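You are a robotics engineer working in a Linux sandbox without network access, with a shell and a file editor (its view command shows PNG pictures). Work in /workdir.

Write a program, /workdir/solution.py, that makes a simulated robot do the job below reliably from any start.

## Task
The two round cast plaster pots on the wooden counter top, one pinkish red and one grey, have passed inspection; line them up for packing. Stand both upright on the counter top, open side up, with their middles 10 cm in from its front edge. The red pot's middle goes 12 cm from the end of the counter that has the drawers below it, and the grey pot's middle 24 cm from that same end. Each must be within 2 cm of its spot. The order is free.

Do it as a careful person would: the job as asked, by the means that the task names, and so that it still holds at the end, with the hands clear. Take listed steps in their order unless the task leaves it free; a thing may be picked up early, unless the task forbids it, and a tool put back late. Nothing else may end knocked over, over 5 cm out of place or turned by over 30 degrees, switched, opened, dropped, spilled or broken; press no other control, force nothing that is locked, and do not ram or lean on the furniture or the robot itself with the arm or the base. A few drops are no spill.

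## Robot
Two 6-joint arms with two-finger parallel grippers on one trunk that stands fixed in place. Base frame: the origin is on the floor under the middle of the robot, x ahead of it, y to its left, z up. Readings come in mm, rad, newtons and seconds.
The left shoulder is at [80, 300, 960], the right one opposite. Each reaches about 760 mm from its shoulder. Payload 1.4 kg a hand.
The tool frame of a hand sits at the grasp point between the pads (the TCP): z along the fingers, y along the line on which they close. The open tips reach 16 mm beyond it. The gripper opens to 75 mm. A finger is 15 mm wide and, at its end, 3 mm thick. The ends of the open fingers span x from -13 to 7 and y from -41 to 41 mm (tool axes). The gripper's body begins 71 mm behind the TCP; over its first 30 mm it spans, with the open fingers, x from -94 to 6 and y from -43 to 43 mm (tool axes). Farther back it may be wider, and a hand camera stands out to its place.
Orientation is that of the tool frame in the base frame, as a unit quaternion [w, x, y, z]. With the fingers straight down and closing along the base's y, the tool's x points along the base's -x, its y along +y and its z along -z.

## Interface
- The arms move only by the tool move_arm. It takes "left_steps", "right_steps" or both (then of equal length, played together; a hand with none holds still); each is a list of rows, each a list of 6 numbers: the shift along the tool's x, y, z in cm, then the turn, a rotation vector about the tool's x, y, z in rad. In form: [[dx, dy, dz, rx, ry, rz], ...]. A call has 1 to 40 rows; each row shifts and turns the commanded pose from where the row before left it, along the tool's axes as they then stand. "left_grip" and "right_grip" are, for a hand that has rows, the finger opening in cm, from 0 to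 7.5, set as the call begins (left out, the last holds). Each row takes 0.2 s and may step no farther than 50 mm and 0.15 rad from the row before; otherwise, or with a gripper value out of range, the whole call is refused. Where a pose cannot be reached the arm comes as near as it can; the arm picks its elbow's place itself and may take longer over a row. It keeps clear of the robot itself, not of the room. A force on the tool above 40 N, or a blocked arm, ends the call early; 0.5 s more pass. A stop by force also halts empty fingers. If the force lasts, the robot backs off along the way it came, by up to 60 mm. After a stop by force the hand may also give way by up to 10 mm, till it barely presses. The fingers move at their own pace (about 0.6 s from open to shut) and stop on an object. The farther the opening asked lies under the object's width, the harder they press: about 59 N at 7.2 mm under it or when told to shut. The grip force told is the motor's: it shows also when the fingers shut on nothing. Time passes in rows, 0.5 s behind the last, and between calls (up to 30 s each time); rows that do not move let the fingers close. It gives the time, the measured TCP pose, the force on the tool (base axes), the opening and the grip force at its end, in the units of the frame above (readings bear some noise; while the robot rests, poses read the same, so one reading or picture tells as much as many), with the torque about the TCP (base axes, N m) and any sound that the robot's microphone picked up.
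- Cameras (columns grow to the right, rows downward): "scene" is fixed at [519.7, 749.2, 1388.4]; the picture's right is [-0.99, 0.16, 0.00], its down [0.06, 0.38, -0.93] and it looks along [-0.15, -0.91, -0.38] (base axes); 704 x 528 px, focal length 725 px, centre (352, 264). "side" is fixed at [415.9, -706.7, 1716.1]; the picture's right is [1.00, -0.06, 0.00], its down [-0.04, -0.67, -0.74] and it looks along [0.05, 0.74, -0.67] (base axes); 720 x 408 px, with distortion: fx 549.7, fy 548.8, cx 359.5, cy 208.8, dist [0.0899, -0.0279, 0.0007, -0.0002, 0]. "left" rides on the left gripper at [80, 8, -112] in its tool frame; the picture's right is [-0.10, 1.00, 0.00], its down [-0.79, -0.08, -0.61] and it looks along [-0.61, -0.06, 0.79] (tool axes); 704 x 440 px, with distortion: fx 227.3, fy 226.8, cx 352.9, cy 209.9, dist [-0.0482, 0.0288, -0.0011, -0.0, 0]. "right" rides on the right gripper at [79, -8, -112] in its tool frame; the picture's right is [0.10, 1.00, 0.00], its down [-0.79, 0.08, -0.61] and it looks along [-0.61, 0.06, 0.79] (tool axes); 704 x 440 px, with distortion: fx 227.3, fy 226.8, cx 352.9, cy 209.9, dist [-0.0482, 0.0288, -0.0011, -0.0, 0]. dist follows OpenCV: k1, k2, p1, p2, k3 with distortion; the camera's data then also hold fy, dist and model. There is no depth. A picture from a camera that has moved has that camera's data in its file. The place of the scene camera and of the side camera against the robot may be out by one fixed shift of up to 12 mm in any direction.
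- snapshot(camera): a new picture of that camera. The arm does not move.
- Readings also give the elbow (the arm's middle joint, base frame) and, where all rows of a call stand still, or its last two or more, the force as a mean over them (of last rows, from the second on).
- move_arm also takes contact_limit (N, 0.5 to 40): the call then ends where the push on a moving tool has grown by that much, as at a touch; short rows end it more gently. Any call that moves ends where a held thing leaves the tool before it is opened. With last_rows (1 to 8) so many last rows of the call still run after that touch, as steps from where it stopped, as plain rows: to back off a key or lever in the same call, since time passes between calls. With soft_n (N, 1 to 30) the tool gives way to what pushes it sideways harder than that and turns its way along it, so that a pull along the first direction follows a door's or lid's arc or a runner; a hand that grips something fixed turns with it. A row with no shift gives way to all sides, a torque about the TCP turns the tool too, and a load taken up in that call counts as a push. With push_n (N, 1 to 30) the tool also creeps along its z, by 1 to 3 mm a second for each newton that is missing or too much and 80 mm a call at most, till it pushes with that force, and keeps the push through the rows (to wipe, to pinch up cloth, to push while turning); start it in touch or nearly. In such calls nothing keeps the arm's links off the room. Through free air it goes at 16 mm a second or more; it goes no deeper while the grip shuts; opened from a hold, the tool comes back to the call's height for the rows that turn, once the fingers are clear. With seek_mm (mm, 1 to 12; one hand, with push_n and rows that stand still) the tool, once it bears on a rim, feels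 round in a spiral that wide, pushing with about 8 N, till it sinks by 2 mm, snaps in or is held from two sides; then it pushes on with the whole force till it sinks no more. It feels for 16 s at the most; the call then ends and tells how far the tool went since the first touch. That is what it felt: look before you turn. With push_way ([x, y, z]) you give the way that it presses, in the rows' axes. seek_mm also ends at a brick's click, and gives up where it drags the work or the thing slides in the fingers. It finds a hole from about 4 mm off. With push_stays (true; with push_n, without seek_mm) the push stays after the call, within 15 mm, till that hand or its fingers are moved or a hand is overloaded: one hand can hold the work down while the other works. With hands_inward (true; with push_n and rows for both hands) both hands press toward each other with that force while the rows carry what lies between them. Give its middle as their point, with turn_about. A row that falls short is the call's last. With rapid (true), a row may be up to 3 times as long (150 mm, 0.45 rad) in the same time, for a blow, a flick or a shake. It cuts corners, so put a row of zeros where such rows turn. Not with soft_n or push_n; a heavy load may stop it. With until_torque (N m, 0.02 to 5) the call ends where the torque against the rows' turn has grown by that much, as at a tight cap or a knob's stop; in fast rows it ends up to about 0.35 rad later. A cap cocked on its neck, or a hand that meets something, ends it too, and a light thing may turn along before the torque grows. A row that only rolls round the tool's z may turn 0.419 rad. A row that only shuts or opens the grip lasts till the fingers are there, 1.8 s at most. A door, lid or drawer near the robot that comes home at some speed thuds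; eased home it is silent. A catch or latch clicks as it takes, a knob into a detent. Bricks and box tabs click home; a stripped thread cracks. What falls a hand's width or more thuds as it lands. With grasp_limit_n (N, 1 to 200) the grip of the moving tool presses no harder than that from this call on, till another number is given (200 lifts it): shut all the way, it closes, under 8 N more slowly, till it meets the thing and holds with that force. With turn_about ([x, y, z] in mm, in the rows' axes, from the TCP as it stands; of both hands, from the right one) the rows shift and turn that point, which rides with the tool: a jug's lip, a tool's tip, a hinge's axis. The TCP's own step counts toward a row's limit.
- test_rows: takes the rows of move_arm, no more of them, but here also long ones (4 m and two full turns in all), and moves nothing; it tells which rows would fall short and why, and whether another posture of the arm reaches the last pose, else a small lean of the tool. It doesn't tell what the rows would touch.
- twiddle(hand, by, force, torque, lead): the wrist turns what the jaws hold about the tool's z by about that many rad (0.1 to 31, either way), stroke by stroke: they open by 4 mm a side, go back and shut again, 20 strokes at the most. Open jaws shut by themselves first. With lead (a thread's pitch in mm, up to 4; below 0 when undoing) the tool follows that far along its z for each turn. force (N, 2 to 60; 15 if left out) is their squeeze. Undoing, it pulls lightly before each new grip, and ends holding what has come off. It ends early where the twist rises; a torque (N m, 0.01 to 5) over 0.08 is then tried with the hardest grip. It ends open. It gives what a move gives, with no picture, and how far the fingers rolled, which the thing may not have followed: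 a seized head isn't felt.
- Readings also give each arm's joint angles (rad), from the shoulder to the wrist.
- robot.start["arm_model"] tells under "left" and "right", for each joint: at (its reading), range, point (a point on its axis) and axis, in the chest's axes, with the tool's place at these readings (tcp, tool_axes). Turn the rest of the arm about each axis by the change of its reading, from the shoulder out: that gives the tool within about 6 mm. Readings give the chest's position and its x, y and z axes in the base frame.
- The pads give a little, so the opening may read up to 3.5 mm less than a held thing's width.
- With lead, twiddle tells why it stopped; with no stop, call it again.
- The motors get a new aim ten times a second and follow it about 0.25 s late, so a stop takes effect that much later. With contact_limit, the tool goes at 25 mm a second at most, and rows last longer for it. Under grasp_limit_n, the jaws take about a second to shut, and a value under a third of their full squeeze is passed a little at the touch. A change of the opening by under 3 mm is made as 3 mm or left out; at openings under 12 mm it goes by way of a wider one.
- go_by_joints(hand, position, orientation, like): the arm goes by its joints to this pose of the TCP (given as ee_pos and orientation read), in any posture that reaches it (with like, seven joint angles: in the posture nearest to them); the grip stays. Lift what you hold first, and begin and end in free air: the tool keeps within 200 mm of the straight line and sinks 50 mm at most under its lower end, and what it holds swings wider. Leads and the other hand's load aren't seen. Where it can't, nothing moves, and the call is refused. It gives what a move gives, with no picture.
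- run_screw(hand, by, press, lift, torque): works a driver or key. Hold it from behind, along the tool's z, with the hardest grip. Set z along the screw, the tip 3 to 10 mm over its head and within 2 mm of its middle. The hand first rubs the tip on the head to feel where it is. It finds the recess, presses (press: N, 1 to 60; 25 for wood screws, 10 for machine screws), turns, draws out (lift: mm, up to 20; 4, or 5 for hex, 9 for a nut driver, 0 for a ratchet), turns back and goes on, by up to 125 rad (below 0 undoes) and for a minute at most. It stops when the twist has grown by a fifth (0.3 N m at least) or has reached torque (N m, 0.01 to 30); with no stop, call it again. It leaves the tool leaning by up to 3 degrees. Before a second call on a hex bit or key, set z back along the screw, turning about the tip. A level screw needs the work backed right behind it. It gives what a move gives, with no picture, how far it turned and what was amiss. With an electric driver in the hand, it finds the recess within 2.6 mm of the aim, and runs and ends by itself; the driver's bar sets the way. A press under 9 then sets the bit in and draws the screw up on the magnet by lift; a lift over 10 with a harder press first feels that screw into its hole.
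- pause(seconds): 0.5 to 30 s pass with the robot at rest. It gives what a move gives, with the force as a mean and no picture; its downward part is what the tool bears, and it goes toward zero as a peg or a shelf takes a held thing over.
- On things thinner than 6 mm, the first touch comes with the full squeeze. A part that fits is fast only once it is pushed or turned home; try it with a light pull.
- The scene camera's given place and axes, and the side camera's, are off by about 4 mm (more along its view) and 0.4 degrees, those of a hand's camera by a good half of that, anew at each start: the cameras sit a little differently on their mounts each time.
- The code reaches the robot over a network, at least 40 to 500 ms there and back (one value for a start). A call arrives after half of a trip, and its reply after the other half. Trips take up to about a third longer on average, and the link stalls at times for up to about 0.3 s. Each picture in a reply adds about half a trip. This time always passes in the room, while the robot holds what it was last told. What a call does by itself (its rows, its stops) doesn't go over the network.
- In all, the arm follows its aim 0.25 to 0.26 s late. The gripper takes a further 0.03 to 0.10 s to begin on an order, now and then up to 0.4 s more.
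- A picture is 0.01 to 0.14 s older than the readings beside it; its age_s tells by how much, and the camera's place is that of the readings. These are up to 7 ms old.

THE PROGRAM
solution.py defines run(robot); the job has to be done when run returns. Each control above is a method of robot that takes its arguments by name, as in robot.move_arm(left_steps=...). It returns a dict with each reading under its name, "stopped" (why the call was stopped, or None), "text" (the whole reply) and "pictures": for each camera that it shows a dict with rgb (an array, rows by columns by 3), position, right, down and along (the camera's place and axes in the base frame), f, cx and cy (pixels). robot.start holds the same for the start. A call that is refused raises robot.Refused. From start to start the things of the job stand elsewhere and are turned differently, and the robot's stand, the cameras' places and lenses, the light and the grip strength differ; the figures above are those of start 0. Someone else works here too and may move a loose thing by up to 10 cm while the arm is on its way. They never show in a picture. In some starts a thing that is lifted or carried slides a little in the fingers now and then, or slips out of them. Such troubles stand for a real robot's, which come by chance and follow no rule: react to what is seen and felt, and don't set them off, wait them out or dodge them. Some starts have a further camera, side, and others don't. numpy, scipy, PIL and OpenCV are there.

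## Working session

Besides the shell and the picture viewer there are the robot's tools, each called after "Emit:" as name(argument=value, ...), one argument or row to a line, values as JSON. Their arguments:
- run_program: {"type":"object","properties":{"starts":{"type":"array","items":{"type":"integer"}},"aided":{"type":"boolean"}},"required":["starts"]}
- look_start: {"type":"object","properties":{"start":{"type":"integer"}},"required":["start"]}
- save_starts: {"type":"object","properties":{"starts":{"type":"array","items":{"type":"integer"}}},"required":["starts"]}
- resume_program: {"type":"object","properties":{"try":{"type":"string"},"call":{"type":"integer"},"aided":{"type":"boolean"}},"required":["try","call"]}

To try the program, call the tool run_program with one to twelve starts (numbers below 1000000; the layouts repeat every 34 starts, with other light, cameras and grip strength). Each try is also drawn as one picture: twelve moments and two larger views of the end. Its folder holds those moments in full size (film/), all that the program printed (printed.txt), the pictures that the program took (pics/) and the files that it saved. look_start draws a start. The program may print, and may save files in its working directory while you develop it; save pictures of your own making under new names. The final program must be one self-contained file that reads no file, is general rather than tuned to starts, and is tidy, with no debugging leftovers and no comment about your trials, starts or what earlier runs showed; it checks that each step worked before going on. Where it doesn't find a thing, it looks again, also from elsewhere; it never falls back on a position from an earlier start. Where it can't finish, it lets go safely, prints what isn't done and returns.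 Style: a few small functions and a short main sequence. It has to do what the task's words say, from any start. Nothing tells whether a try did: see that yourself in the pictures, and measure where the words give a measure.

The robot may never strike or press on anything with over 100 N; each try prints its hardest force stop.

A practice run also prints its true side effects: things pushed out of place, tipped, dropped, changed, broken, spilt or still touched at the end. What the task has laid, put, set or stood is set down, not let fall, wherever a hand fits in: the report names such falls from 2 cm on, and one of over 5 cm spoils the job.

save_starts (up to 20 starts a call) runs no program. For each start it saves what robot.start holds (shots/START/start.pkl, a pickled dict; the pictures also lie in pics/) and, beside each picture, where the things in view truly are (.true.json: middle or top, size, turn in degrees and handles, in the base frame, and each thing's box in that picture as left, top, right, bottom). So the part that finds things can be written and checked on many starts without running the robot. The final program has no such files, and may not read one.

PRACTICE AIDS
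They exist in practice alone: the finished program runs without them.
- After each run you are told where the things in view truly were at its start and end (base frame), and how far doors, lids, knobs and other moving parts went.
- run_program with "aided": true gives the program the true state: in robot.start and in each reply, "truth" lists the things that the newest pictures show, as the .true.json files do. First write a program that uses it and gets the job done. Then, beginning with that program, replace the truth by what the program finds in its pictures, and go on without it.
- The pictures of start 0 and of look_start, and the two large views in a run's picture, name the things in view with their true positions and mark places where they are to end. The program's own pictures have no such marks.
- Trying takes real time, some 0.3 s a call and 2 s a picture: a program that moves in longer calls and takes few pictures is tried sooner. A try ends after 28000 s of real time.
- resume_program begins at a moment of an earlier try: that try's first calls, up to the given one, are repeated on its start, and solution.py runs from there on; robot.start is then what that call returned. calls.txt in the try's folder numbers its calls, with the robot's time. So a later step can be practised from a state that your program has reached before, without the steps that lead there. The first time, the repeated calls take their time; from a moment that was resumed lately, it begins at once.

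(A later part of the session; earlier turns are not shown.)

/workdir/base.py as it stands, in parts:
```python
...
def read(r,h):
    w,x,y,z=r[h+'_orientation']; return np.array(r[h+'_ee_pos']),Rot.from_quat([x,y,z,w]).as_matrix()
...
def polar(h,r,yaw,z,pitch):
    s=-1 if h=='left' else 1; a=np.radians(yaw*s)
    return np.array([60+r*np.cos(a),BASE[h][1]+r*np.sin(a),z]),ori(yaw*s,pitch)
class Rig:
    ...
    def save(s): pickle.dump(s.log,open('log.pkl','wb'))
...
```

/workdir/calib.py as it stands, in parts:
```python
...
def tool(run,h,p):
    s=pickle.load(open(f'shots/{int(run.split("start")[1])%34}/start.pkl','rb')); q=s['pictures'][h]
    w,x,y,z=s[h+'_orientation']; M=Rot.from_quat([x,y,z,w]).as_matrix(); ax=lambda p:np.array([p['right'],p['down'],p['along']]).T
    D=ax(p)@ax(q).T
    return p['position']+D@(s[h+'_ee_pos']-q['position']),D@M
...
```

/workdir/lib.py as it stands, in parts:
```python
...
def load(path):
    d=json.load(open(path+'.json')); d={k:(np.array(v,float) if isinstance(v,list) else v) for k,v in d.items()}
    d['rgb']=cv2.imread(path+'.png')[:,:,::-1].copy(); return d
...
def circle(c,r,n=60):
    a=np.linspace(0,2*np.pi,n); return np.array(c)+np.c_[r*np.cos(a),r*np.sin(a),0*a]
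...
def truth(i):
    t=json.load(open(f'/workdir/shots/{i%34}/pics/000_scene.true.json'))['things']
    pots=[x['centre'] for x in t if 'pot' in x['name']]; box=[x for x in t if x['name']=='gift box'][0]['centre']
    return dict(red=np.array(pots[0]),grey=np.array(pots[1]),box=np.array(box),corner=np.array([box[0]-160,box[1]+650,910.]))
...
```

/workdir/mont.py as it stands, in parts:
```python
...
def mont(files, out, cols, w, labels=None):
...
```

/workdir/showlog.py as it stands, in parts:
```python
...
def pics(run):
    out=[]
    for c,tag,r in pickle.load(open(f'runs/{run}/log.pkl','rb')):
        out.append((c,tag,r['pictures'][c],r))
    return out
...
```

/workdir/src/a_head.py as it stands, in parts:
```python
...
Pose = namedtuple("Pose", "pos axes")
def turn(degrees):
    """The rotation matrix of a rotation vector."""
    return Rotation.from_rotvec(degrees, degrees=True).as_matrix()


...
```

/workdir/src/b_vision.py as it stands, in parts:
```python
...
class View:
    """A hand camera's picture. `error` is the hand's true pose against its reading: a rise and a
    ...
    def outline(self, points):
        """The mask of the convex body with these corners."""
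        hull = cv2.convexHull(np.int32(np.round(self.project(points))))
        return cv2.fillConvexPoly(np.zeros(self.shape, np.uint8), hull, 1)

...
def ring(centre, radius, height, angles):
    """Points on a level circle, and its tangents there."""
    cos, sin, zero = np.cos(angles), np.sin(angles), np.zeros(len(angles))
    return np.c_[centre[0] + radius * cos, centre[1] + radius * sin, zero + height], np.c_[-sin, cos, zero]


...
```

```bash
cd /workdir; cat kin.py; echo -----; cat base.py; echo -----; cat p2.py; echo ----; cat lib.py; echo ----; cat t_close.py; echo ----; cat calib.py; echo ---; cat showlog.py mont.py
```

```text
import numpy as np
from scipy.spatial.transform import Rotation as Rot
DOWN=np.diag([-1.,1,-1])
BASE={'left':np.array([60.,300,960]),'right':np.array([60.,-300,960])}
def ori(yaw,pitch):
    return Rot.from_euler('ZY',[yaw,-pitch],degrees=True).as_matrix()@DOWN
def ik(h,p,R):
    W=p+R@[-43.7,0,-166.4]-BASE[h]
    yaw=np.arctan2(W[1],W[0]); e=np.array([np.cos(yaw),np.sin(yaw),0]); n=np.array([-e[1],e[0],0])
    d=R[:,2]-n*(R[:,2]@n); d/=np.linalg.norm(d)
    P=W-73.8*d; r,z=P@e-20,P[2]; L=np.hypot(r,z)
    if L>516.2: return L,None
    a=np.arccos((264**2+L*L-252.3**2)/(2*264*L)); b=np.arccos((252.3**2+L*L-264**2)/(2*252.3*L))
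    up=np.arctan2(z,r)+a; fo=np.arctan2(z,r)-b; wr=np.arctan2(d[2],d@e)
    n2=np.cross(R[:,2],np.cross(n,d))
    return L,np.degrees([yaw,np.pi/2-up,up-fo+.2016,fo-wr-.2402,np.arcsin(R[:,2]@n),np.arctan2(R[:,0]@n2,R[:,1]@n2)])
-----
import pickle
np.set_printoptions(suppress=True, precision=2, linewidth=200)
def read(r,h):
    w,x,y,z=r[h+'_orientation']; return np.array(r[h+'_ee_pos']),Rot.from_quat([x,y,z,w]).as_matrix()
def rows(a,b,step=30,turn=.1):
    (p,R),(q,S)=a,b
    w=Rot.from_matrix(R.T@S).as_rotvec(); n=int(max(1,np.ceil(np.linalg.norm(q-p)/step),np.ceil(np.linalg.norm(w)/turn)))
    out=[]
    for k in range(n):
        Rk=R@Rot.from_rotvec(w*k/n).as_matrix()
        out.append([*(Rk.T@(q-p)/n/10),*(w/n)])
    return [[float(v) for v in r] for r in out]
def fine(h,p,R,lim=505):
    L,q=ik(h,p,R); return q is not None and L<lim and abs(q[3])<86
def polar(h,r,yaw,z,pitch):
    s=-1 if h=='left' else 1; a=np.radians(yaw*s)
    return np.array([60+r*np.cos(a),BASE[h][1]+r*np.sin(a),z]),ori(yaw*s,pitch)
class Rig:
    def __init__(s,robot):
        s.robot=robot; s.cmd={h:read(robot.start,h) for h in BASE}; s.log=[]
    def go(s,h,p,R,step=30,**k):
        p=np.array(p,float)
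        r=s.robot.move_arm(**{h+'_steps':rows(s.cmd[h],(p,R),step)},**k); s.cmd[h]=(p,R)
        m,M=read(r,h)
        print(h,p,'err',m-p,np.degrees(Rot.from_matrix(M@R.T).as_rotvec()),r['stopped'],r[h+'_ft_force'],r[h+'_grip_width'],r[h+'_finger_force'],r['clock'],[l for l in r['text'].split('\n') if ': ' not in l[:22] and 'joints allow' not in l])
        if r['stopped'] or 'out of reach' in r['text']: s.cmd[h]=(m,M)
        return r
    def snap(s,c,tag):
        r=s.robot.snapshot(camera=c); s.log.append((c,tag,r)); return r
    def save(s): pickle.dump(s.log,open('log.pkl','wb'))
def true_things(robot):
    t=robot.start['truth']; t=t['things'] if isinstance(t,dict) else t
    pots=[np.array(x['centre']) for x in t if 'pot' in x['name']]; box=[x for x in t if x['name']=='gift box'][0]['centre']
    return pots,np.array([box[0]-160,box[1]+650,910.])
-----
def run(robot):
    g=Rig(robot); pots,corner=true_things(robot); print(pots,corner)
    for h in BASE:
        p,R=g.cmd[h]; g.go(h,[p[0]-10,p[1],max(p[2],995)],R)
        g.go(h,*polar(h,250,0,1130,35))
    g.snap('scene','parked')
    for h in BASE:
        g.go(h,*polar(h,260,25,1135,35)); g.snap(h,'survey')
        if h=='left':
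            R=ori(0,22); p=np.array([corner[0]-95,corner[1]-150,1160])-R@[80,8,-112]
            while not fine(h,p,R): p[2]-=5
            g.go(h,p,R); g.snap(h,'over')
        for c in pots:
            d=c[:2]-BASE[h][:2]
            if np.hypot(*d)>720: continue
            yaw=np.degrees(np.arctan2(d[1],d[0]))
            for th in range(25,66,5):
                R=ori(yaw,th); p=np.array([c[0],c[1],955])+42*R[:,1]
                if fine(h,p,R,510): break
            look=p-90*R[:,2]+[0,0,30]
            hi=look.copy(); hi[2]=max(hi[2],1085)
            while not fine(h,hi,R): hi[:2]-=5*d/np.hypot(*d)
            g.go(h,hi,R); g.snap(h,f'hi{th}')
            g.go(h,look,R); g.snap(h,f'look{th}')
            pre=p+[0,0,45]
            while not fine(h,pre,R,512): pre[:2]-=2*d/np.hypot(*d)
            g.go(h,pre,R); g.snap(h,f'pre{th}')
            g.go(h,hi,R)
        g.go(h,*polar(h,250,0,1130,35))
    g.save()
----
import cv2, numpy as np, json, pickle
from scipy.spatial.transform import Rotation as Rot
np.set_printoptions(suppress=True, precision=2, linewidth=200)
def load(path):
    d=json.load(open(path+'.json')); d={k:(np.array(v,float) if isinstance(v,list) else v) for k,v in d.items()}
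    d['rgb']=cv2.imread(path+'.png')[:,:,::-1].copy(); return d
def KD(p):
    return np.array([[p['f'],0,p['cx']],[0,p.get('fy',p['f']),p['cy']],[0,0,1.]]), np.array(p.get('dist',np.zeros(5)),float)
def proj(p,P,R=None,t=None):
    K,D=KD(p)
    if R is None: R=np.array([p['right'],p['down'],p['along']]).T; t=p['position']
    c=(np.asarray(P,float).reshape(-1,3)-t)@R
    ok=(c[:,2]>1)&(np.hypot(c[:,0],c[:,1])<2.1*c[:,2])
    uv=cv2.projectPoints(c,np.zeros(3),np.zeros(3),K,D)[0].reshape(-1,2)
    uv[~ok]=np.nan
    return uv
def circle(c,r,n=60):
    a=np.linspace(0,2*np.pi,n); return np.array(c)+np.c_[r*np.cos(a),r*np.sin(a),0*a]
def dots(im,uv,col,s=1):
    for u in uv:
        if np.isfinite(u).all() and abs(u).max()<5000: cv2.circle(im,(int(round(u[0]*s*16)),int(round(u[1]*s*16))),12,col,-1,cv2.LINE_AA,4)
def truth(i):
    t=json.load(open(f'/workdir/shots/{i%34}/pics/000_scene.true.json'))['things']
    pots=[x['centre'] for x in t if 'pot' in x['name']]; box=[x for x in t if x['name']=='gift box'][0]['centre']
    return dict(red=np.array(pots[0]),grey=np.array(pots[1]),box=np.array(box),corner=np.array([box[0]-160,box[1]+650,910.]))
def overlay(p,T,R=None,t=None,s=1):
    im=cv2.resize(p['rgb'][:,:,::-1],None,fx=s,fy=s,interpolation=cv2.INTER_CUBIC)
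    c=T['corner']; l=np.linspace(0,1,60)[:,None]
    for P in (c+l*[620,0,0],c+l*[0,-900,0],c+l*[0,-900,0]+[0,0,-40],c+l*[0,-900,0]+[620,0,0]): dots(im,proj(p,P,R,t),(255,0,0),s)
    for k in ('red','grey'):
        for dz in (-27,27): dots(im,proj(p,circle(T[k]+[0,0,dz],46,40),R,t),(0,255,0),s)
    return im
----
import sys,time
from calib import *
import calib
G={}; exec(open('src/a_head.py').read()+open('src/b_vision.py').read(),G); globals().update({k:v for k,v in G.items() if k[0]!='_' and k!='fit'}); vfit=G['fit']
def draw(p,v,things):
    im=p['rgb'][:,:,::-1].copy(); im[v.hidden]=im[v.hidden]*.5+[100,0,0]
    for k,c in things.items():
        P=counter_edges(v,c)[0] if k=='corner' else pot_edges(v,c,True)[0]
        dots(im,v.project(P),(0,255,0) if k!='corner' else (255,0,0))
    return im
if __name__=='__main__':
  ims=[];lab=[]
  for run in sys.argv[1:]:
    T=truth(int(run.split('start')[1])); cal=pickle.load(open(f'm/cal_{run}.pkl','rb'))
    for (c,tag,p,r),o in zip([x for x in pics(run) if x[0] in('left','right')],cal):
        if tag[:2] not in ('lo','pr'): continue
        tcp,M=tool(run,c,p); v=View(p,Pose(tcp,M),75,np.zeros(4)); t0=time.time()
        name=min(('red','grey'),key=lambda k:np.hypot(*(T[k][:2]-tcp[:2]-(60 if tag[0]=='l' else 0)*M[:2,2])))
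        c0=spot_pot(v,name)
        if c0 is None: print(run,c,tag,name,'none'); ims.append(draw(p,v,{})); lab.append(tag); continue
        th=vfit(v,{name:c0},[15,4,4,4]); m=pot_match(v,name,th[name])
        rel=(turn(v.error[1:])@M).T@(np.append(th[name],964)-tcp-v.error[0]*UP)
        x=o[4]; dR=turn(x[3:]); rel0=(dR@M).T@(np.append(T[name][:2],964)-(p['position']+x[:3]+dR@(tcp-p['position'])))
        print(run[4:],c[0],f'{tag:7s}{name:5s}',np.round(v.error,1),np.round(x[3:],1),'rel-cal',np.round(rel-rel0,1),v.support[name],round(m,2),round(time.time()-t0,2))
        ims.append(draw(p,v,th)); lab.append(run[9:]+c[0]+tag)
  mont(ims,'m/o.png',4,500,lab)
----
from showlog import *
from scipy.optimize import least_squares
from scipy.ndimage import map_coordinates, gaussian_filter1d
RO,RI,H=46,38,54
def feats(p):
    x=cv2.GaussianBlur(p['rgb'].astype(np.float32),(0,0),.7)+8
    hue=np.degrees(np.arctan2(np.sqrt(3)*(x[...,1]-x[...,2]),2*x[...,0]-x[...,1]-x[...,2]))
    sat=(x[...,0]-x[...,2])/x[...,0]
    h0=np.median(hue); s0=np.median(sat[:200]); 
    return hue-h0,sat-s0,np.log(x.mean(2)),x
def blobs(p):
    h,s,v,x=feats(p); v0=np.median(v)
    pot=(h<-8)&(v>v0-1.0)
    box=(x[...,0]-x[...,2])/x[...,0]>.8
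    out={}
    for k,m in (('grey',pot&(s<-.12)),('red',pot&(s>-.12)&~box)):
        m=cv2.morphologyEx(m.astype(np.uint8),cv2.MORPH_OPEN,np.ones((5,5)))
        m=cv2.morphologyEx(m,cv2.MORPH_CLOSE,np.ones((7,7)))
        n,l,st,c=cv2.connectedComponentsWithStats(m); out[k]=[(st[i],c[i]) for i in range(1,n) if st[i,4]>100]
    return out
def pot_pts(c,cam,ro=RO,ri=RI):
    "points, tangents, kind"
    d=cam[:2]-c[:2]; a0=np.arctan2(d[1],d[0]); half=np.arccos(min(1,ro/np.hypot(*d)))
    P=[];T=[];K=[]
    def arc(r,z,a,k):
        P.append(np.c_[c[0]+r*np.cos(a),c[1]+r*np.sin(a),z+0*a]); T.append(np.c_[-np.sin(a),np.cos(a),0*a]); K.extend([k]*len(a))
    arc(ro,910,a0+np.linspace(-half,half,24)[2:-2],0)
    if cam[2]>970:
        arc(ro,964,a0+np.linspace(half,2*np.pi-half,28)[2:-2],1)
        if cam[2]>990: arc(ri,964,a0+np.linspace(0,2*np.pi,36,endpoint=False),2)
    else: arc(ro,964,a0+np.linspace(-half,half,24)[2:-2],1)
    for sg in (-1,1):
        z=np.linspace(916,958,8); a=a0+sg*half
        P.append(np.c_[c[0]+ro*np.cos(a)+0*z,c[1]+ro*np.sin(a)+0*z,z]); T.append(np.tile([0,0,1.],(8,1))); K.extend([3]*8)
    return np.vstack(P),np.vstack(T),np.array(K)
def edge_pts(c,cam,th=30,depth=600):
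    l=np.linspace(10,900,90); zf=910-th*(cam[0]<c[0]); ze=910-th*(cam[1]>c[1]); m=np.linspace(10,depth-10,60)
    P=np.r_[np.c_[c[0]+0*l,c[1]-l,zf+0*l],np.c_[c[0]+m,c[1]+0*m,ze+0*m]]
    return P,np.r_[np.tile([0,1.,0],(90,1)),np.tile([1.,0,0],(60,1))],np.r_[[4]*90,[5]*60]
def measure(p,F,dark,P,T,R,t,W):
    u=proj(p,P,R,t); d=proj(p,P+T,R,t)-u; d/=np.linalg.norm(d,axis=1)[:,None]; n=np.c_[-d[:,1],d[:,0]]
    ok=np.isfinite(u).all(1)&np.isfinite(n).all(1); u[~ok]=-100; n[~ok]=0; d[~ok]=0
    s=np.arange(-W-2,W+2.01,.5); k=np.arange(-3,4)
    g=u[:,None,None]+s[None,:,None,None]*n[:,None,None]+k[None,None,:,None]*d[:,None,None]
    gx,gy=[g[...,i].reshape(len(u),-1).astype(np.float32) for i in (0,1)]
    v=cv2.remap(F,gx,gy,cv2.INTER_LINEAR,borderMode=cv2.BORDER_REPLICATE).reshape(len(u),len(s),7,3).mean(2)
    dk=cv2.remap(dark,gx,gy,cv2.INTER_NEAREST,borderValue=1).reshape(len(u),len(s),7).max(2)
    e=np.linalg.norm(gaussian_filter1d(v,1.5,axis=1,order=1),axis=2)*(dk==0); e[:,:4]=0;e[:,-4:]=0
    j=(e*np.exp(-.5*(s/W/1.2)**2)).argmax(1); i=np.arange(len(u)); j=np.clip(j,1,len(s)-2)
    a,b,c=e[i,j-1],e[i,j],e[i,j+1]; off=np.clip(.5*(a-c)/(a-2*b+c-1e-9),-1,1)
    ok&=(b>.004)&(dk[:,len(s)//2]==0)
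    return u+n*(s[j]+.5*off)[:,None],n,ok
def fit(p,T,x0,Ws=(16,10,6,4,3,2),**kw):
    h,s,v,x=feats(p); F=np.dstack([np.clip(h,-20,20)/40,s*1.5,v*.7]).astype(np.float32)
    dark=(v<np.median(v)-1.0).astype(np.uint8); dark[:150]=0; dark=cv2.dilate(cv2.morphologyEx(dark,cv2.MORPH_OPEN,np.ones((3,3))),np.ones((7,7)))
    R0=np.array([p['right'],p['down'],p['along']]).T; t0=p['position']
    pose=lambda x:(Rot.from_rotvec(np.radians(x[3:])).as_matrix()@R0,t0+x[:3])
    x=x0.copy()
    for W in Ws:
        R,t=pose(x); parts=[pot_pts(T[k],t,**kw) for k in ('red','grey')]+[edge_pts(T['corner'],t)]
        P,Tn,K=[np.concatenate(z) for z in zip(*parts)]
        m,n,ok=measure(p,F,dark,P,Tn,R,t,W if W>0 else 2)
        if W>4: ok&=K!=2
        res=lambda x:np.r_[np.nan_to_num(((proj(p,P[ok],*pose(x))-m[ok])*n[ok]).sum(1)),(x-x0)/[30,30,30,4,4,4]]
        so=least_squares(res,x,loss='cauchy',f_scale=max(.5,W/5)); x=so.x
    r=so.fun[:-6]; sd=np.sqrt(np.diag(np.linalg.inv(so.jac.T@so.jac)))*.5
    return x,pose(x),(abs(r)<.8).sum(),len(r),sd,[np.median(r[K[ok]==k]) if (K[ok]==k).sum()>5 else np.nan for k in range(6)]
def tool(run,h,p):
    s=pickle.load(open(f'shots/{int(run.split("start")[1])%34}/start.pkl','rb')); q=s['pictures'][h]
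    w,x,y,z=s[h+'_orientation']; M=Rot.from_quat([x,y,z,w]).as_matrix(); ax=lambda p:np.array([p['right'],p['down'],p['along']]).T
    D=ax(p)@ax(q).T
    return p['position']+D@(s[h+'_ee_pos']-q['position']),D@M
if __name__=='__main__':
    out=[];ims=[];lab=[]; rng=np.random.default_rng(0)
    for run in sys.argv[1:]:
        T=truth(int(run.split('start')[1]))
        for c,tag,p,r in pics(run):
            if c not in('left','right'): continue
            tcp,M=tool(run,c,p); B=np.array([60,300 if c=='left' else -300,960.]); e=(tcp-B)*[1,1,0]; e/=np.linalg.norm(e); n=np.cross([0,0,1],e)
            best=None
            for it in range(14):
                a=rng.uniform(0,5); w=n*a+rng.normal(0,1.2,3); x0=np.r_[np.cross(np.radians(n*a*rng.uniform(0,1)),p['position']-B)+rng.normal(0,4,3),w]
                if it==0 and out and out[-1][0]==run and out[-1][1]==c: x0=out[-1][4]
                f=fit(p,T,x0)
                if best is None or f[2]>best[2]: best=f
            x,(R,t),good,tot,sd,bias=best
            dR=Rot.from_rotvec(np.radians(x[3:])).as_matrix(); d=t+dR@(tcp-p['position'])-tcp; A=np.array([e,n,[0,0,1]])
            print(run[4:],c[0],f'{tag:7s} r={np.hypot(*(tcp-B)[:2]):.0f} z={tcp[2]:.0f} tcp',np.round(A@d,1),'rot',np.round(A@x[3:],1),good,tot,'sd',np.round(sd,1))
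            out.append((run,c,tag,(tcp,M,p['position']),x,good,tot,sd,bias)); ims.append(overlay(p,T,R,t)); lab.append(c[0]+tag)
    pickle.dump(out,open('m/cal_'+sys.argv[1]+'.pkl','wb')); mont(ims,'m/cal_'+sys.argv[1]+'.png',4,500,lab)
---
import sys
from lib import *
from mont import mont
def pics(run):
    out=[]
    for c,tag,r in pickle.load(open(f'runs/{run}/log.pkl','rb')):
        out.append((c,tag,r['pictures'][c],r))
    return out
if __name__=='__main__':
    ims=[];lab=[]
    for run in sys.argv[1:]:
        for c,tag,p,r in pics(run):
            if c in('left','right'): ims.append(p['rgb'][:,:,::-1].copy()); lab.append(run[4:]+c[0]+tag)
    mont(ims,'m/o.png',5,400,lab)
import cv2, numpy as np, sys
def mont(files, out, cols, w, labels=None):
    ims=[]
    for k,f in enumerate(files):
        im=cv2.imread(f) if isinstance(f,str) else f
        h=int(im.shape[0]*w/im.shape[1])
        im=cv2.resize(im,(w,h),interpolation=cv2.INTER_AREA)
        cv2.putText(im,str(labels[k] if labels else k),(5,20),0,0.7,(0,255,0),2)
        ims.append(im)
    H=max(i.shape[0] for i in ims)
    ims=[np.pad(i,((0,H-i.shape[0]),(0,0),(0,0))) for i in ims]
    while len(ims)%cols: ims.append(np.zeros_like(ims[0]))
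    cv2.imwrite(out,np.vstack([np.hstack(ims[i:i+cols]) for i in range(0,len(ims),cols)]))
if __name__=='__main__':
    for cam in ['scene','side','left','right']:
        for n,r in enumerate([range(0,12),range(12,24),range(24,34)]):
            mont([f'shots/{i}/pics/000_{cam}.png' for i in r],f'm/{cam}{n}.png',4,480,list(r))
```

```bash
cd /workdir; python3 showlog.py 004_start0 004_start10; python3 - <<'E'
from lib import *
for i in range(34):
    T=truth(i); s=pickle.load(open(f'shots/{i}/start.pkl','rb'))
    f=lambda p:min(np.hypot(p[0]-60,p[1]-300),np.hypot(p[0]-60,p[1]+300))
    print(i,T['corner'][:2].round(),'red',T['red'][:2].round(),int(f(T['red'])),'grey',T['grey'][:2].round(),int(f(T['grey'])),'rel',(T['red']-T['corner'])[:2].round(),(T['grey']-T['corner'])[:2].round(),'gap',int(np.linalg.norm(T['red']-T['grey'])-92),np.round(s['left_ee_pos']),np.round(s['right_ee_pos']))
E
```

```text
0 [330. 300.] red [636.  90.] 613 grey [ 674. -140.] 634 rel [ 306. -210.] [ 344. -440.] gap 141 [ 306.  302. 1033.] [ 237. -462. 1034.]
1 [330. 300.] red [601.  75.] 585 grey [446. -35.] 468 rel [ 271. -225.] [ 116. -335.] gap 98 [ 306.  298. 1033.] [ 238. -462. 1034.]
2 [380. 300.] red [ 663. -118.] 629 grey [ 485. -172.] 443 rel [ 283. -418.] [ 105. -472.] gap 94 [306. 301. 886.] [ 307. -300.  884.]
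3 [380. 250.] red [ 750. -127.] 711 grey [ 547. -116.] 520 rel [ 370. -377.] [ 167. -366.] gap 111 [306. 302. 885.] [ 308. -300.  885.]
4 [330. 300.] red [653.  -5.] 662 grey [463. -83.] 457 rel [ 323. -305.] [ 133. -383.] gap 113 [ 305.  299. 1033.] [ 237. -463. 1035.]
5 [380. 300.] red [709.  49.] 695 grey [ 525. -114.] 500 rel [ 329. -251.] [ 145. -414.] gap 153 [305. 299. 885.] [ 307. -303.  885.]
6 [480. 300.] red [735.  70.] 713 grey [ 555. -112.] 529 rel [ 255. -230.] [  75. -412.] gap 163 [398. 300. 886.] [ 396. -300.  885.]
7 [380. 250.] red [659.  11.] 665 grey [ 574. -214.] 521 rel [ 279. -239.] [ 194. -464.] gap 148 [308. 298. 885.] [ 307. -303.  885.]
8 [380. 200.] red [641. -47.] 633 grey [ 501. -180.] 457 rel [ 261. -247.] [ 121. -380.] gap 101 [398. 301. 886.] [ 303. -302.  885.]
9 [380. 350.] red [662.  55.] 649 grey [ 467. -106.] 450 rel [ 282. -295.] [  87. -456.] gap 160 [305. 299. 886.] [ 306. -299.  884.]
10 [330. 350.] red [739. 115.] 703 grey [ 432. -124.] 411 rel [ 409. -235.] [ 102. -474.] gap 297 [ 317.  302. 1033.] [ 238. -462. 1034.]
11 [330. 300.] red [675. -52.] 663 grey [ 634. -231.] 578 rel [ 345. -352.] [ 304. -531.] gap 91 [ 306.  300. 1033.] [ 237. -463. 1034.]
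12 [330. 350.] red [693. -53.] 679 grey [508. -33.] 521 rel [ 363. -403.] [ 178. -383.] gap 94 [ 306.  302. 1033.] [ 238. -461. 1034.]
13 [380. 300.] red [578.  54.] 573 grey [ 702. -161.] 656 rel [ 198. -246.] [ 322. -461.] gap 156 [306. 300. 886.] [ 308. -299.  885.]
14 [380. 250.] red [641. -47.] 633 grey [ 467. -109.] 449 rel [ 261. -297.] [  87. -359.] gap 92 [303. 298. 890.] [ 306. -300.  884.]
15 [330. 350.] red [602. 115.] 572 grey [457. -76.] 455 rel [ 272. -235.] [ 127. -426.] gap 147 [ 306.  300. 1034.] [ 236. -462. 1034.]
16 [330. 250.] red [ 665. -107.] 635 grey [ 516. -246.] 459 rel [ 335. -357.] [ 186. -496.] gap 111 [ 306.  302. 1033.] [ 238. -463. 1035.]
17 [380. 300.] red [643.  43.] 637 grey [ 662. -179.] 614 rel [ 263. -257.] [ 282. -479.] gap 130 [305. 300. 885.] [ 306. -298.  885.]
18 [380. 300.] red [ 735. -115.] 699 grey [ 610. -109.] 582 rel [ 355. -415.] [ 230. -409.] gap 33 [305. 299. 884.] [ 309. -302.  885.]
19 [380. 300.] red [692.   8.] 696 grey [ 625. -171.] 579 rel [ 312. -292.] [ 245. -471.] gap 99 [307. 298. 886.] [ 309. -298.  885.]
20 [380. 300.] red [676.  19.] 677 grey [ 686. -226.] 630 rel [ 296. -281.] [ 306. -526.] gap 153 [307. 298. 885.] [ 306. -302.  884.]
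21 [330. 300.] red [579. 111.] 552 grey [ 615. -126.] 581 rel [ 249. -189.] [ 285. -426.] gap 147 [ 306.  300. 1033.] [ 236. -463. 1034.]
22 [330. 300.] red [548.  11.] 567 grey [ 611. -199.] 560 rel [ 218. -289.] [ 281. -499.] gap 127 [ 306.  300. 1033.] [ 237. -462. 1034.]
23 [330. 250.] red [585. -24.] 593 grey [ 623. -212.] 569 rel [ 255. -274.] [ 293. -462.] gap 99 [ 305.  298. 1033.] [ 234. -460. 1034.]
24 [330. 350.] red [664. -47.] 654 grey [516.  -6.] 542 rel [ 334. -397.] [ 186. -356.] gap 61 [ 305.  300. 1033.] [ 236. -459. 1034.]
25 [380. 300.] red [581. -12.] 595 grey [ 602. -169.] 557 rel [ 201. -312.] [ 222. -469.] gap 66 [307. 300. 884.] [ 303. -302.  884.]
26 [330. 300.] red [610. -13.] 620 grey [ 646. -209.] 593 rel [ 280. -313.] [ 316. -509.] gap 107 [ 305.  300. 1033.] [ 238. -464. 1035.]
27 [380. 250.] red [569.  -6.] 587 grey [ 510. -127.] 482 rel [ 189. -256.] [ 130. -377.] gap 42 [303. 302. 891.] [ 305. -300.  884.]
28 [330. 300.] red [ 640. -106.] 611 grey [ 433. -162.] 397 rel [ 310. -406.] [ 103. -462.] gap 122 [ 306.  301. 1033.] [ 238. -461. 1034.]
29 [380. 350.] red [650.  72.] 632 grey [528.  16.] 547 rel [ 270. -278.] [ 148. -334.] gap 42 [307. 298. 885.] [ 307. -299.  884.]
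30 [380. 300.] red [575.  10.] 591 grey [ 715. -101.] 684 rel [ 195. -290.] [ 335. -401.] gap 86 [308. 298. 886.] [ 307. -300.  884.]
31 [380. 300.] red [658. -97.] 631 grey [ 442. -149.] 410 rel [ 278. -397.] [  62. -449.] gap 130 [306. 300. 888.] [ 307. -298.  885.]
32 [380. 200.] red [618.   0.] 633 grey [ 555. -141.] 519 rel [ 238. -200.] [ 175. -341.] gap 62 [399. 300. 886.] [ 307. -302.  885.]
33 [380. 300.] red [687.  -6.] 692 grey [ 654. -174.] 607 rel [ 307. -306.] [ 274. -474.] gap 79 [307. 300. 885.] [ 306. -301.  884.]
```

View /workdir/m/o.png

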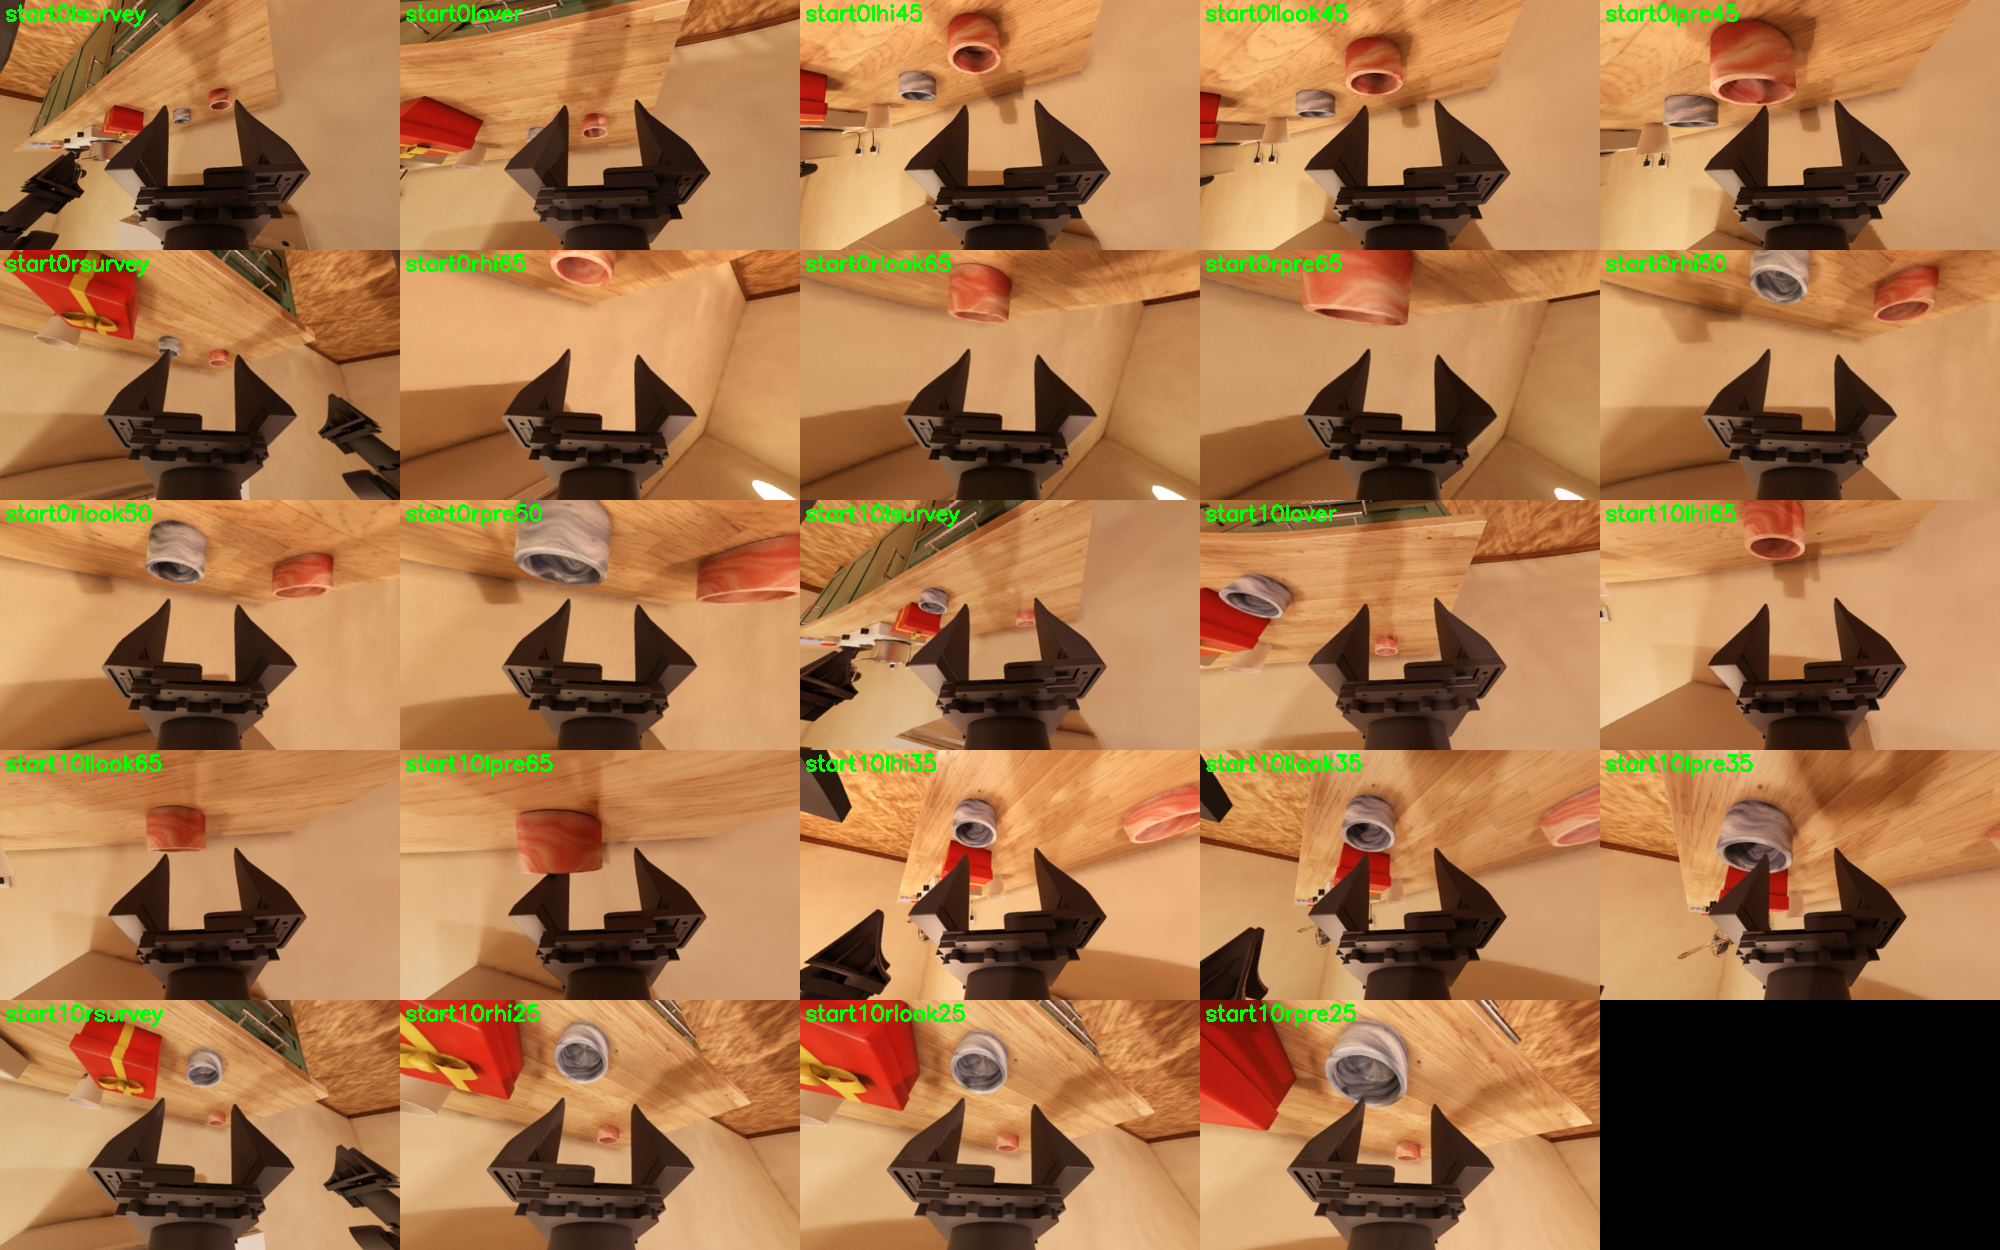

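```bash
cd /workdir; ls m runs; cat > t_col.py <<'E'
from t_close import *
import matplotlib; matplotlib.use('Agg'); import matplotlib.pyplot as plt
import glob
runs=[f[6:-4] for f in sorted(glob.glob('m/cal_004*.pkl'))]
fig,ax=plt.subplots(4,4,figsize=(18,14)); ax=ax.ravel(); k=0
for run in runs:
  T=truth(int(run.split('start')[1])); cal=pickle.load(open(f'm/cal_{run}.pkl','rb'))
  for h in ('left','right'):
    a=ax[k]; k+=1; a.set_title(run+h); a.set_xlim(-.6,1.2); a.set_ylim(-1,.8); a.grid()
    for (c,tag,p,r),o in zip([x for x in pics(run) if x[0] in('left','right')],cal):
        if c!=h or o[5]<.6*o[6]: continue
        tcp,M=tool(run,c,p); v=View(p,Pose(tcp,M),75,np.zeros(4)); x=o[4]
        v.camera=lambda:(p['position']+x[:3],turn(x[3:])@v.axes)
        L=np.log(cv2.GaussianBlur(p['rgb'].astype(np.float32),(0,0),1)+8); U=np.dstack([L[...,0]-L[...,1],L[...,1]-L[...,2]])
        us=~v.hidden; us[220:]=0; U-=np.median(U[us],0)
        bg=us.copy(); rng=np.random.default_rng(0)
        for n,col in (('red','r'),('grey','b')):
            m=v.outline(np.vstack([ring(T[n],46,z,np.linspace(0,6.3,30))[0] for z in (910,964)]))
            bg&=cv2.dilate(m,np.ones((15,15)))==0
            P=U[(cv2.erode(m,np.ones((5,5)))>0)&~v.hidden]
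            if len(P)>50: P=P[rng.integers(0,len(P),150)]; a.plot(*P.T,col+'.',ms=1.5,zorder=3)
        P=U[bg]; P=P[rng.integers(0,len(P),1200)]; a.plot(*P.T,'.',color='g',ms=1)
plt.tight_layout(); plt.savefig('m/o.png',dpi=85)
E
python3 t_col.py
```

```text
m:
a.txt
b.txt
c.txt
cal_004_start0.pkl
cal_004_start0.png
cal_004_start10.pkl
cal_004_start10.png
cal_004_start16.pkl
cal_004_start16.png
cal_004_start3.pkl
cal_004_start3.png
cal_004_start32.pkl
cal_004_start32.png
cal_004_start4.pkl
cal_004_start4.png
cal_004_start6.pkl
cal_004_start6.png
left0.png
left1.png
left2.png
o.png
right0.png
right1.png
right2.png
scene0.png
scene1.png
scene2.png
side0.png
side1.png
side2.png

runs:
003_start0
003_start3
004_start0
004_start10
004_start16
004_start3
004_start32
004_start4
004_start6Traceback (most recent call last):
  File "/workdir/t_col.py", line 2, in <module>
    import matplotlib; matplotlib.use('Agg'); import matplotlib.pyplot as plt
    ^^^^^^^^^^^^^^^^^
ModuleNotFoundError: No module named 'matplotlib'
```

```bash
cd /workdir; cat > plot.py <<'E'
import cv2, numpy as np
class Ax:
    def __init__(s,xl,yl,w=450,h=380,grid=(.2,.2)):
        s.xl,s.yl,s.w,s.h=xl,yl,w,h; s.im=np.full((h,w,3),255,np.uint8)
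        for x in np.arange(np.ceil(xl[0]/grid[0])*grid[0],xl[1],grid[0]): s.line([x,x],yl,(200,200,200) if abs(x)>1e-6 else (90,90,90)); cv2.putText(s.im,f'{x:.3g}' if abs(x)>1e-6 else '0',(int(s.px(x,0)[0]),h-3),0,.33,(0,0,0))
        for y in np.arange(np.ceil(yl[0]/grid[1])*grid[1],yl[1],grid[1]): s.line(xl,[y,y],(200,200,200) if abs(y)>1e-6 else (90,90,90)); cv2.putText(s.im,f'{y:.4g}' if abs(y)>1e-6 else '0',(2,int(s.px(0,y)[1])),0,.33,(0,0,0))
    def px(s,x,y): return np.array([(np.asarray(x)-s.xl[0])/(s.xl[1]-s.xl[0])*s.w+0*np.asarray(y),(s.yl[1]-np.asarray(y))/(s.yl[1]-s.yl[0])*s.h+0*np.asarray(x)]).T
    def line(s,x,y,c): cv2.polylines(s.im,[np.int32(s.px(x,y))],False,c,1)
    def dots(s,x,y,c,r=0):
        for p in np.int32(s.px(x,y)): cv2.circle(s.im,tuple(map(int,p)),r,c,-1)
E
python3 - <<'E'
s=open('/workdir/t_col.py').read()
s=s.replace("import matplotlib; matplotlib.use('Agg'); import matplotlib.pyplot as plt","from plot import Ax")
s=s.replace("fig,ax=plt.subplots(4,4,figsize=(18,14)); ax=ax.ravel(); k=0","ax=[];lab=[]")
s=s.replace("a=ax[k]; k+=1; a.set_title(run+h); a.set_xlim(-.6,1.2); a.set_ylim(-1,.8); a.grid()","a=Ax((-.8,1.2),(-1,.8)); ax.append(a); lab.append(run[4:]+h)")
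s=s.replace("(('red','r'),('grey','b'))","(('red',(0,0,255)),('grey',(255,0,0)))").replace("a.plot(*P.T,col+'.',ms=1.5,zorder=3)","a.dots(*P.T,col)").replace("a.plot(*P.T,'.',color='g',ms=1)","a.dots(*P.T,(0,150,0))")
s=s.replace("plt.tight_layout(); plt.savefig('m/o.png',dpi=85)","mont([a.im for a in ax],'m/o.png',4,450,lab)")
open('/workdir/t_col.py','w').write(s)
E
python3 t_col.py
```

```text
(no output)
```

View /workdir/m/o.png

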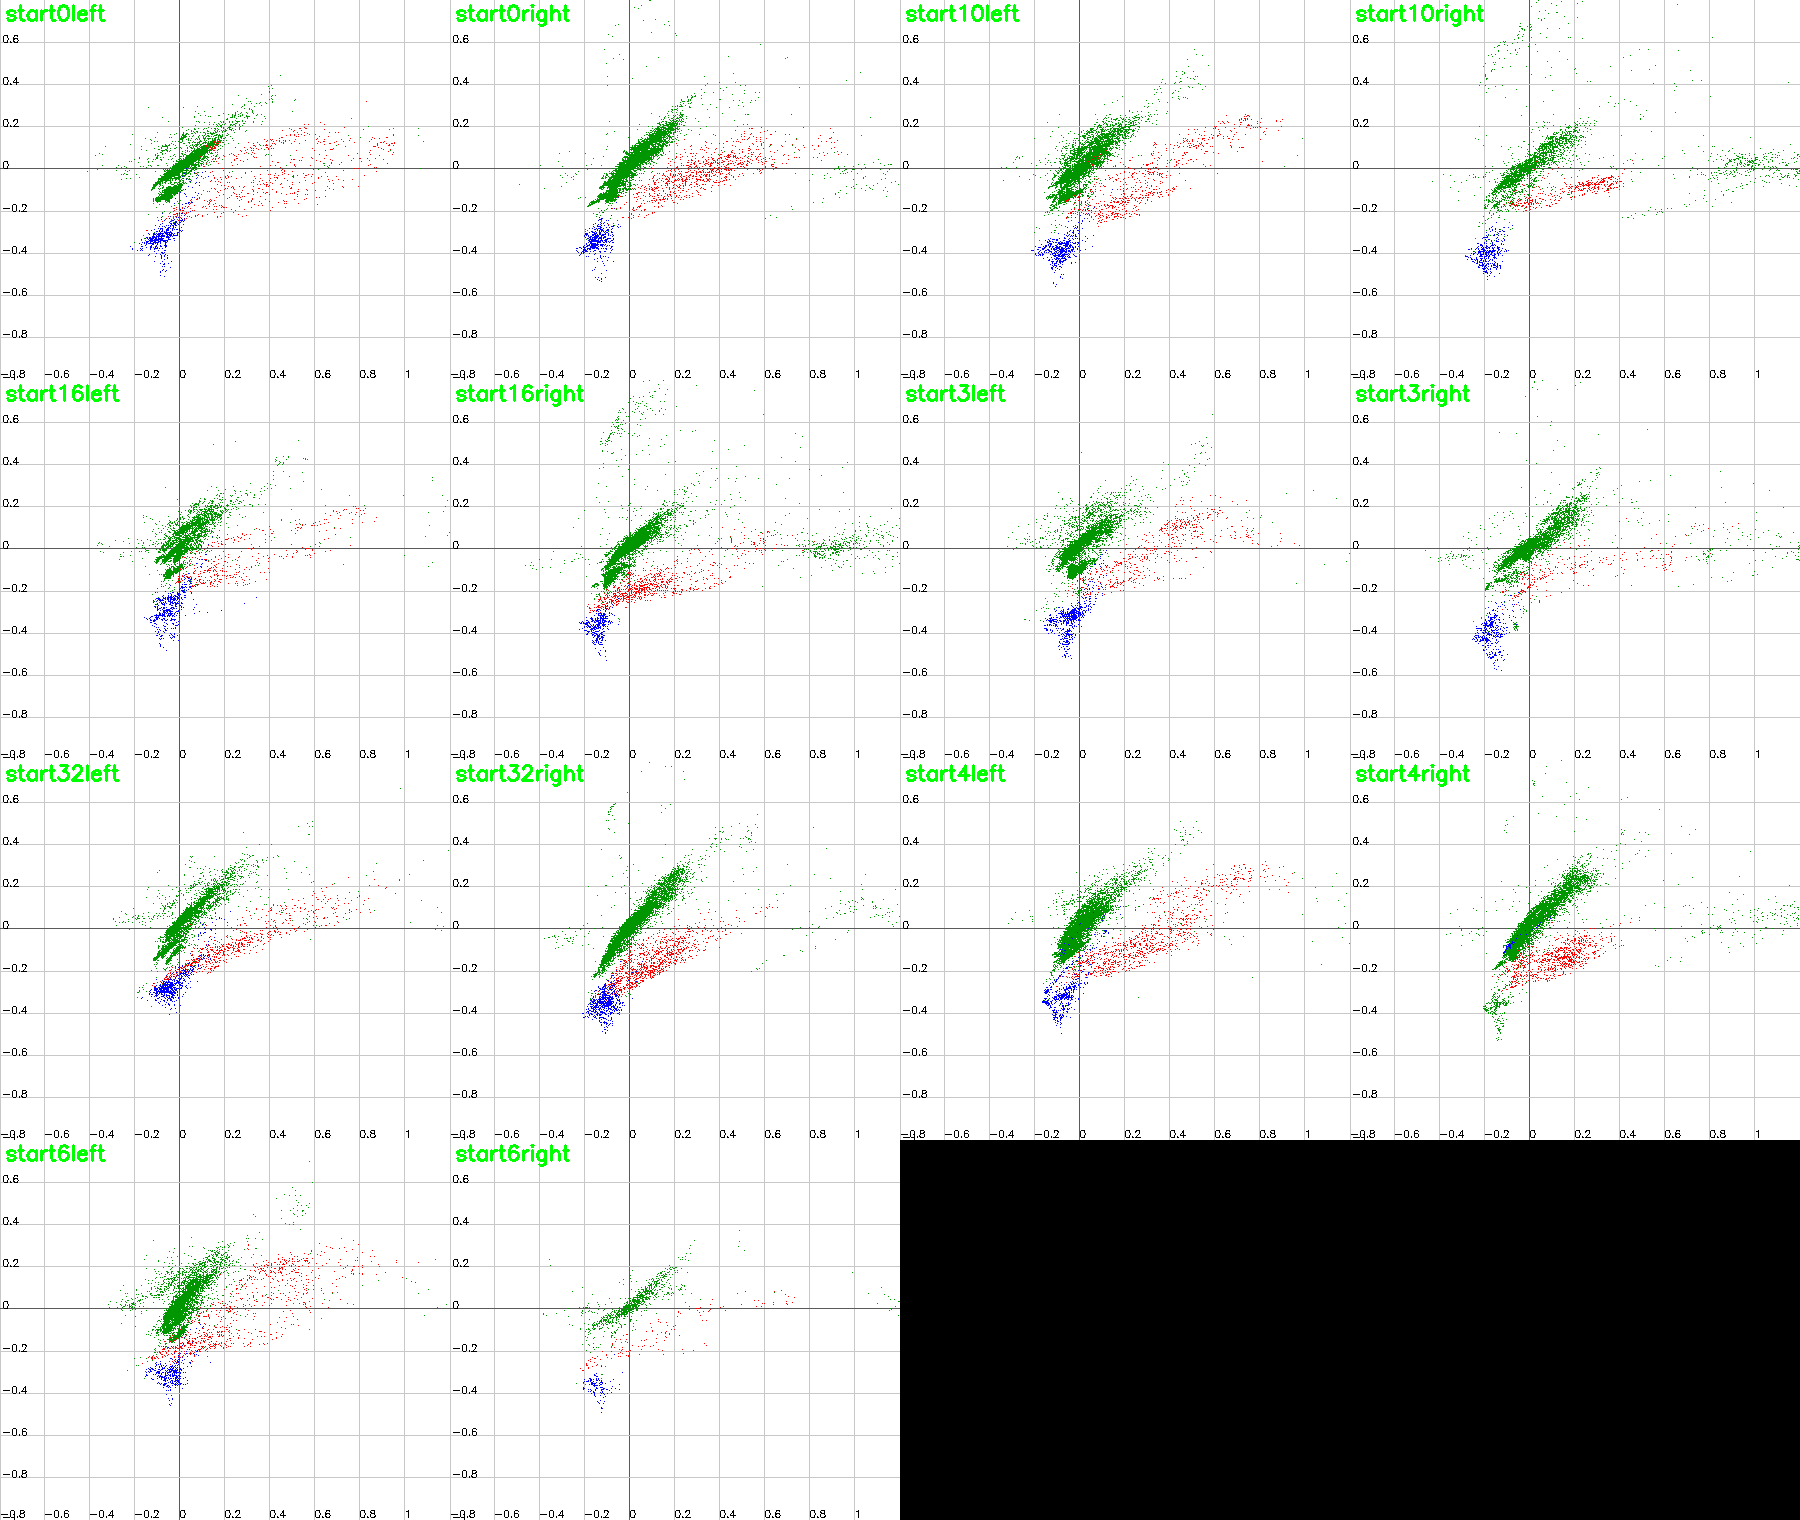

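```bash
cd /workdir; python3 - <<'E'
from lib import *
s=pickle.load(open('shots/0/start.pkl','rb'))
for j in s['arm_model']['left']['joints'] if 'joints' in s['arm_model']['left'] else [s['arm_model']['left']]: print(j)
print(s.keys())
print({tuple(np.round(pickle.load(open(f'shots/{i}/start.pkl','rb')).get('chest position',[0]))) for i in range(34)})
E
cat > p3.py <<'E'
def ease(g,h,p,R,step,still=2,**k):
    a,A=g.cmd[h]; p=np.array(p,float); w=Rot.from_matrix(A.T@R).as_rotvec()
    n=min(38,int(max(np.linalg.norm(p-a)/step,np.linalg.norm(w)*300/step))+2); s=np.sin(np.linspace(0,np.pi/2,n+1))**2
    rows=[[float(x) for x in (*((A@Rot.from_rotvec(w*u).as_matrix()).T@(p-a)*(v-u)/10),*(w*(v-u)))] for u,v in zip(s,s[1:])]+[[0.]*6]*still
    r=g.robot.move_arm(**{h+'_steps':rows},**k); g.cmd[h]=(p,R); m,M=read(r,h)
    g.log.append((p,R,m,M,r[h+'_ft_force'],r['clock'],r['stopped'],'out of reach' in r['text']))
    return r
def run(robot):
    g=Rig(robot); h='left'
    p,R=g.cmd[h]; ease(g,h,[p[0]-10,p[1],max(p[2],995)],R,20)
    ease(g,h,*polar(h,250,0,1130,35),20)
    for r,z,th in ((655,1045,60),(400,1045,30)):
        p,R=polar(h,r,0,z,th); ease(g,h,p,R,15)
        for ax in (2,1,0):
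            for d in [5]*4+[-5]*8+[5]*4:
                p=p.copy(); p[ax]+=d*(-1 if ax==0 else 1)*(.5 if ax==0 else 1); ease(g,h,p,R,5,1)
    g.save()
E
cat kin.py base.py p3.py > solution.py
```

```text
{'at': [-0.00332, 0.08395, 0.0, 1.52507, 1.52804, 1.57778, -0.00489], 'range': [[-2.58309, 3.01942], [-1.53589, 2.05949], [0.0, 0.0], [0.03491, 3.05433], [-1.53589, 1.53589], [0.03491, 3.10669], [-2.05949, 2.05949]], 'point': [[60.0, 300.0, -40.9], [80.0, 300.0, 0.0], [80.0, 300.0, 0.0], [102.1, 300.1, 263.1], [349.3, 300.9, 313.7], [389.1, 301.1, 239.9], [349.8, 301.2, 204.4]], 'axis': [[0.0, 0.0, -1.0], [-0.0034, 1.0, 0.0], [0.0, 0.0, 0.0], [-0.0034, 1.0, 0.0], [-0.0034, 1.0, 0.0], [1.0, 0.0034, 0.0046], [-0.0046, -0.007, 1.0]], 'slides': [False, False, False, False, False, False, False], 'tcp': [306.4, 302.2, 73.2], 'tool_axes': [[-1.0, 0.0015, -0.0045], [0.0014, 1.0, 0.007], [0.0046, 0.007, -1.0]]}
dict_keys(['stopped', 'text', 'clock', 'left_ee_pos', 'left_orientation', 'left_ft_force', 'left_torque', 'left_grip_width', 'left_finger_force', 'left_joint angles', 'left_elbow', 'right_ee_pos', 'right_orientation', 'right_ft_force', 'right_torque', 'right_grip_width', 'right_finger_force', 'right_joint angles', 'right_elbow', 'chest position', 'chest axes', 'pictures', 'arm_model'])
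{(np.float64(0.0), np.float64(-0.0), np.float64(960.0))}
```

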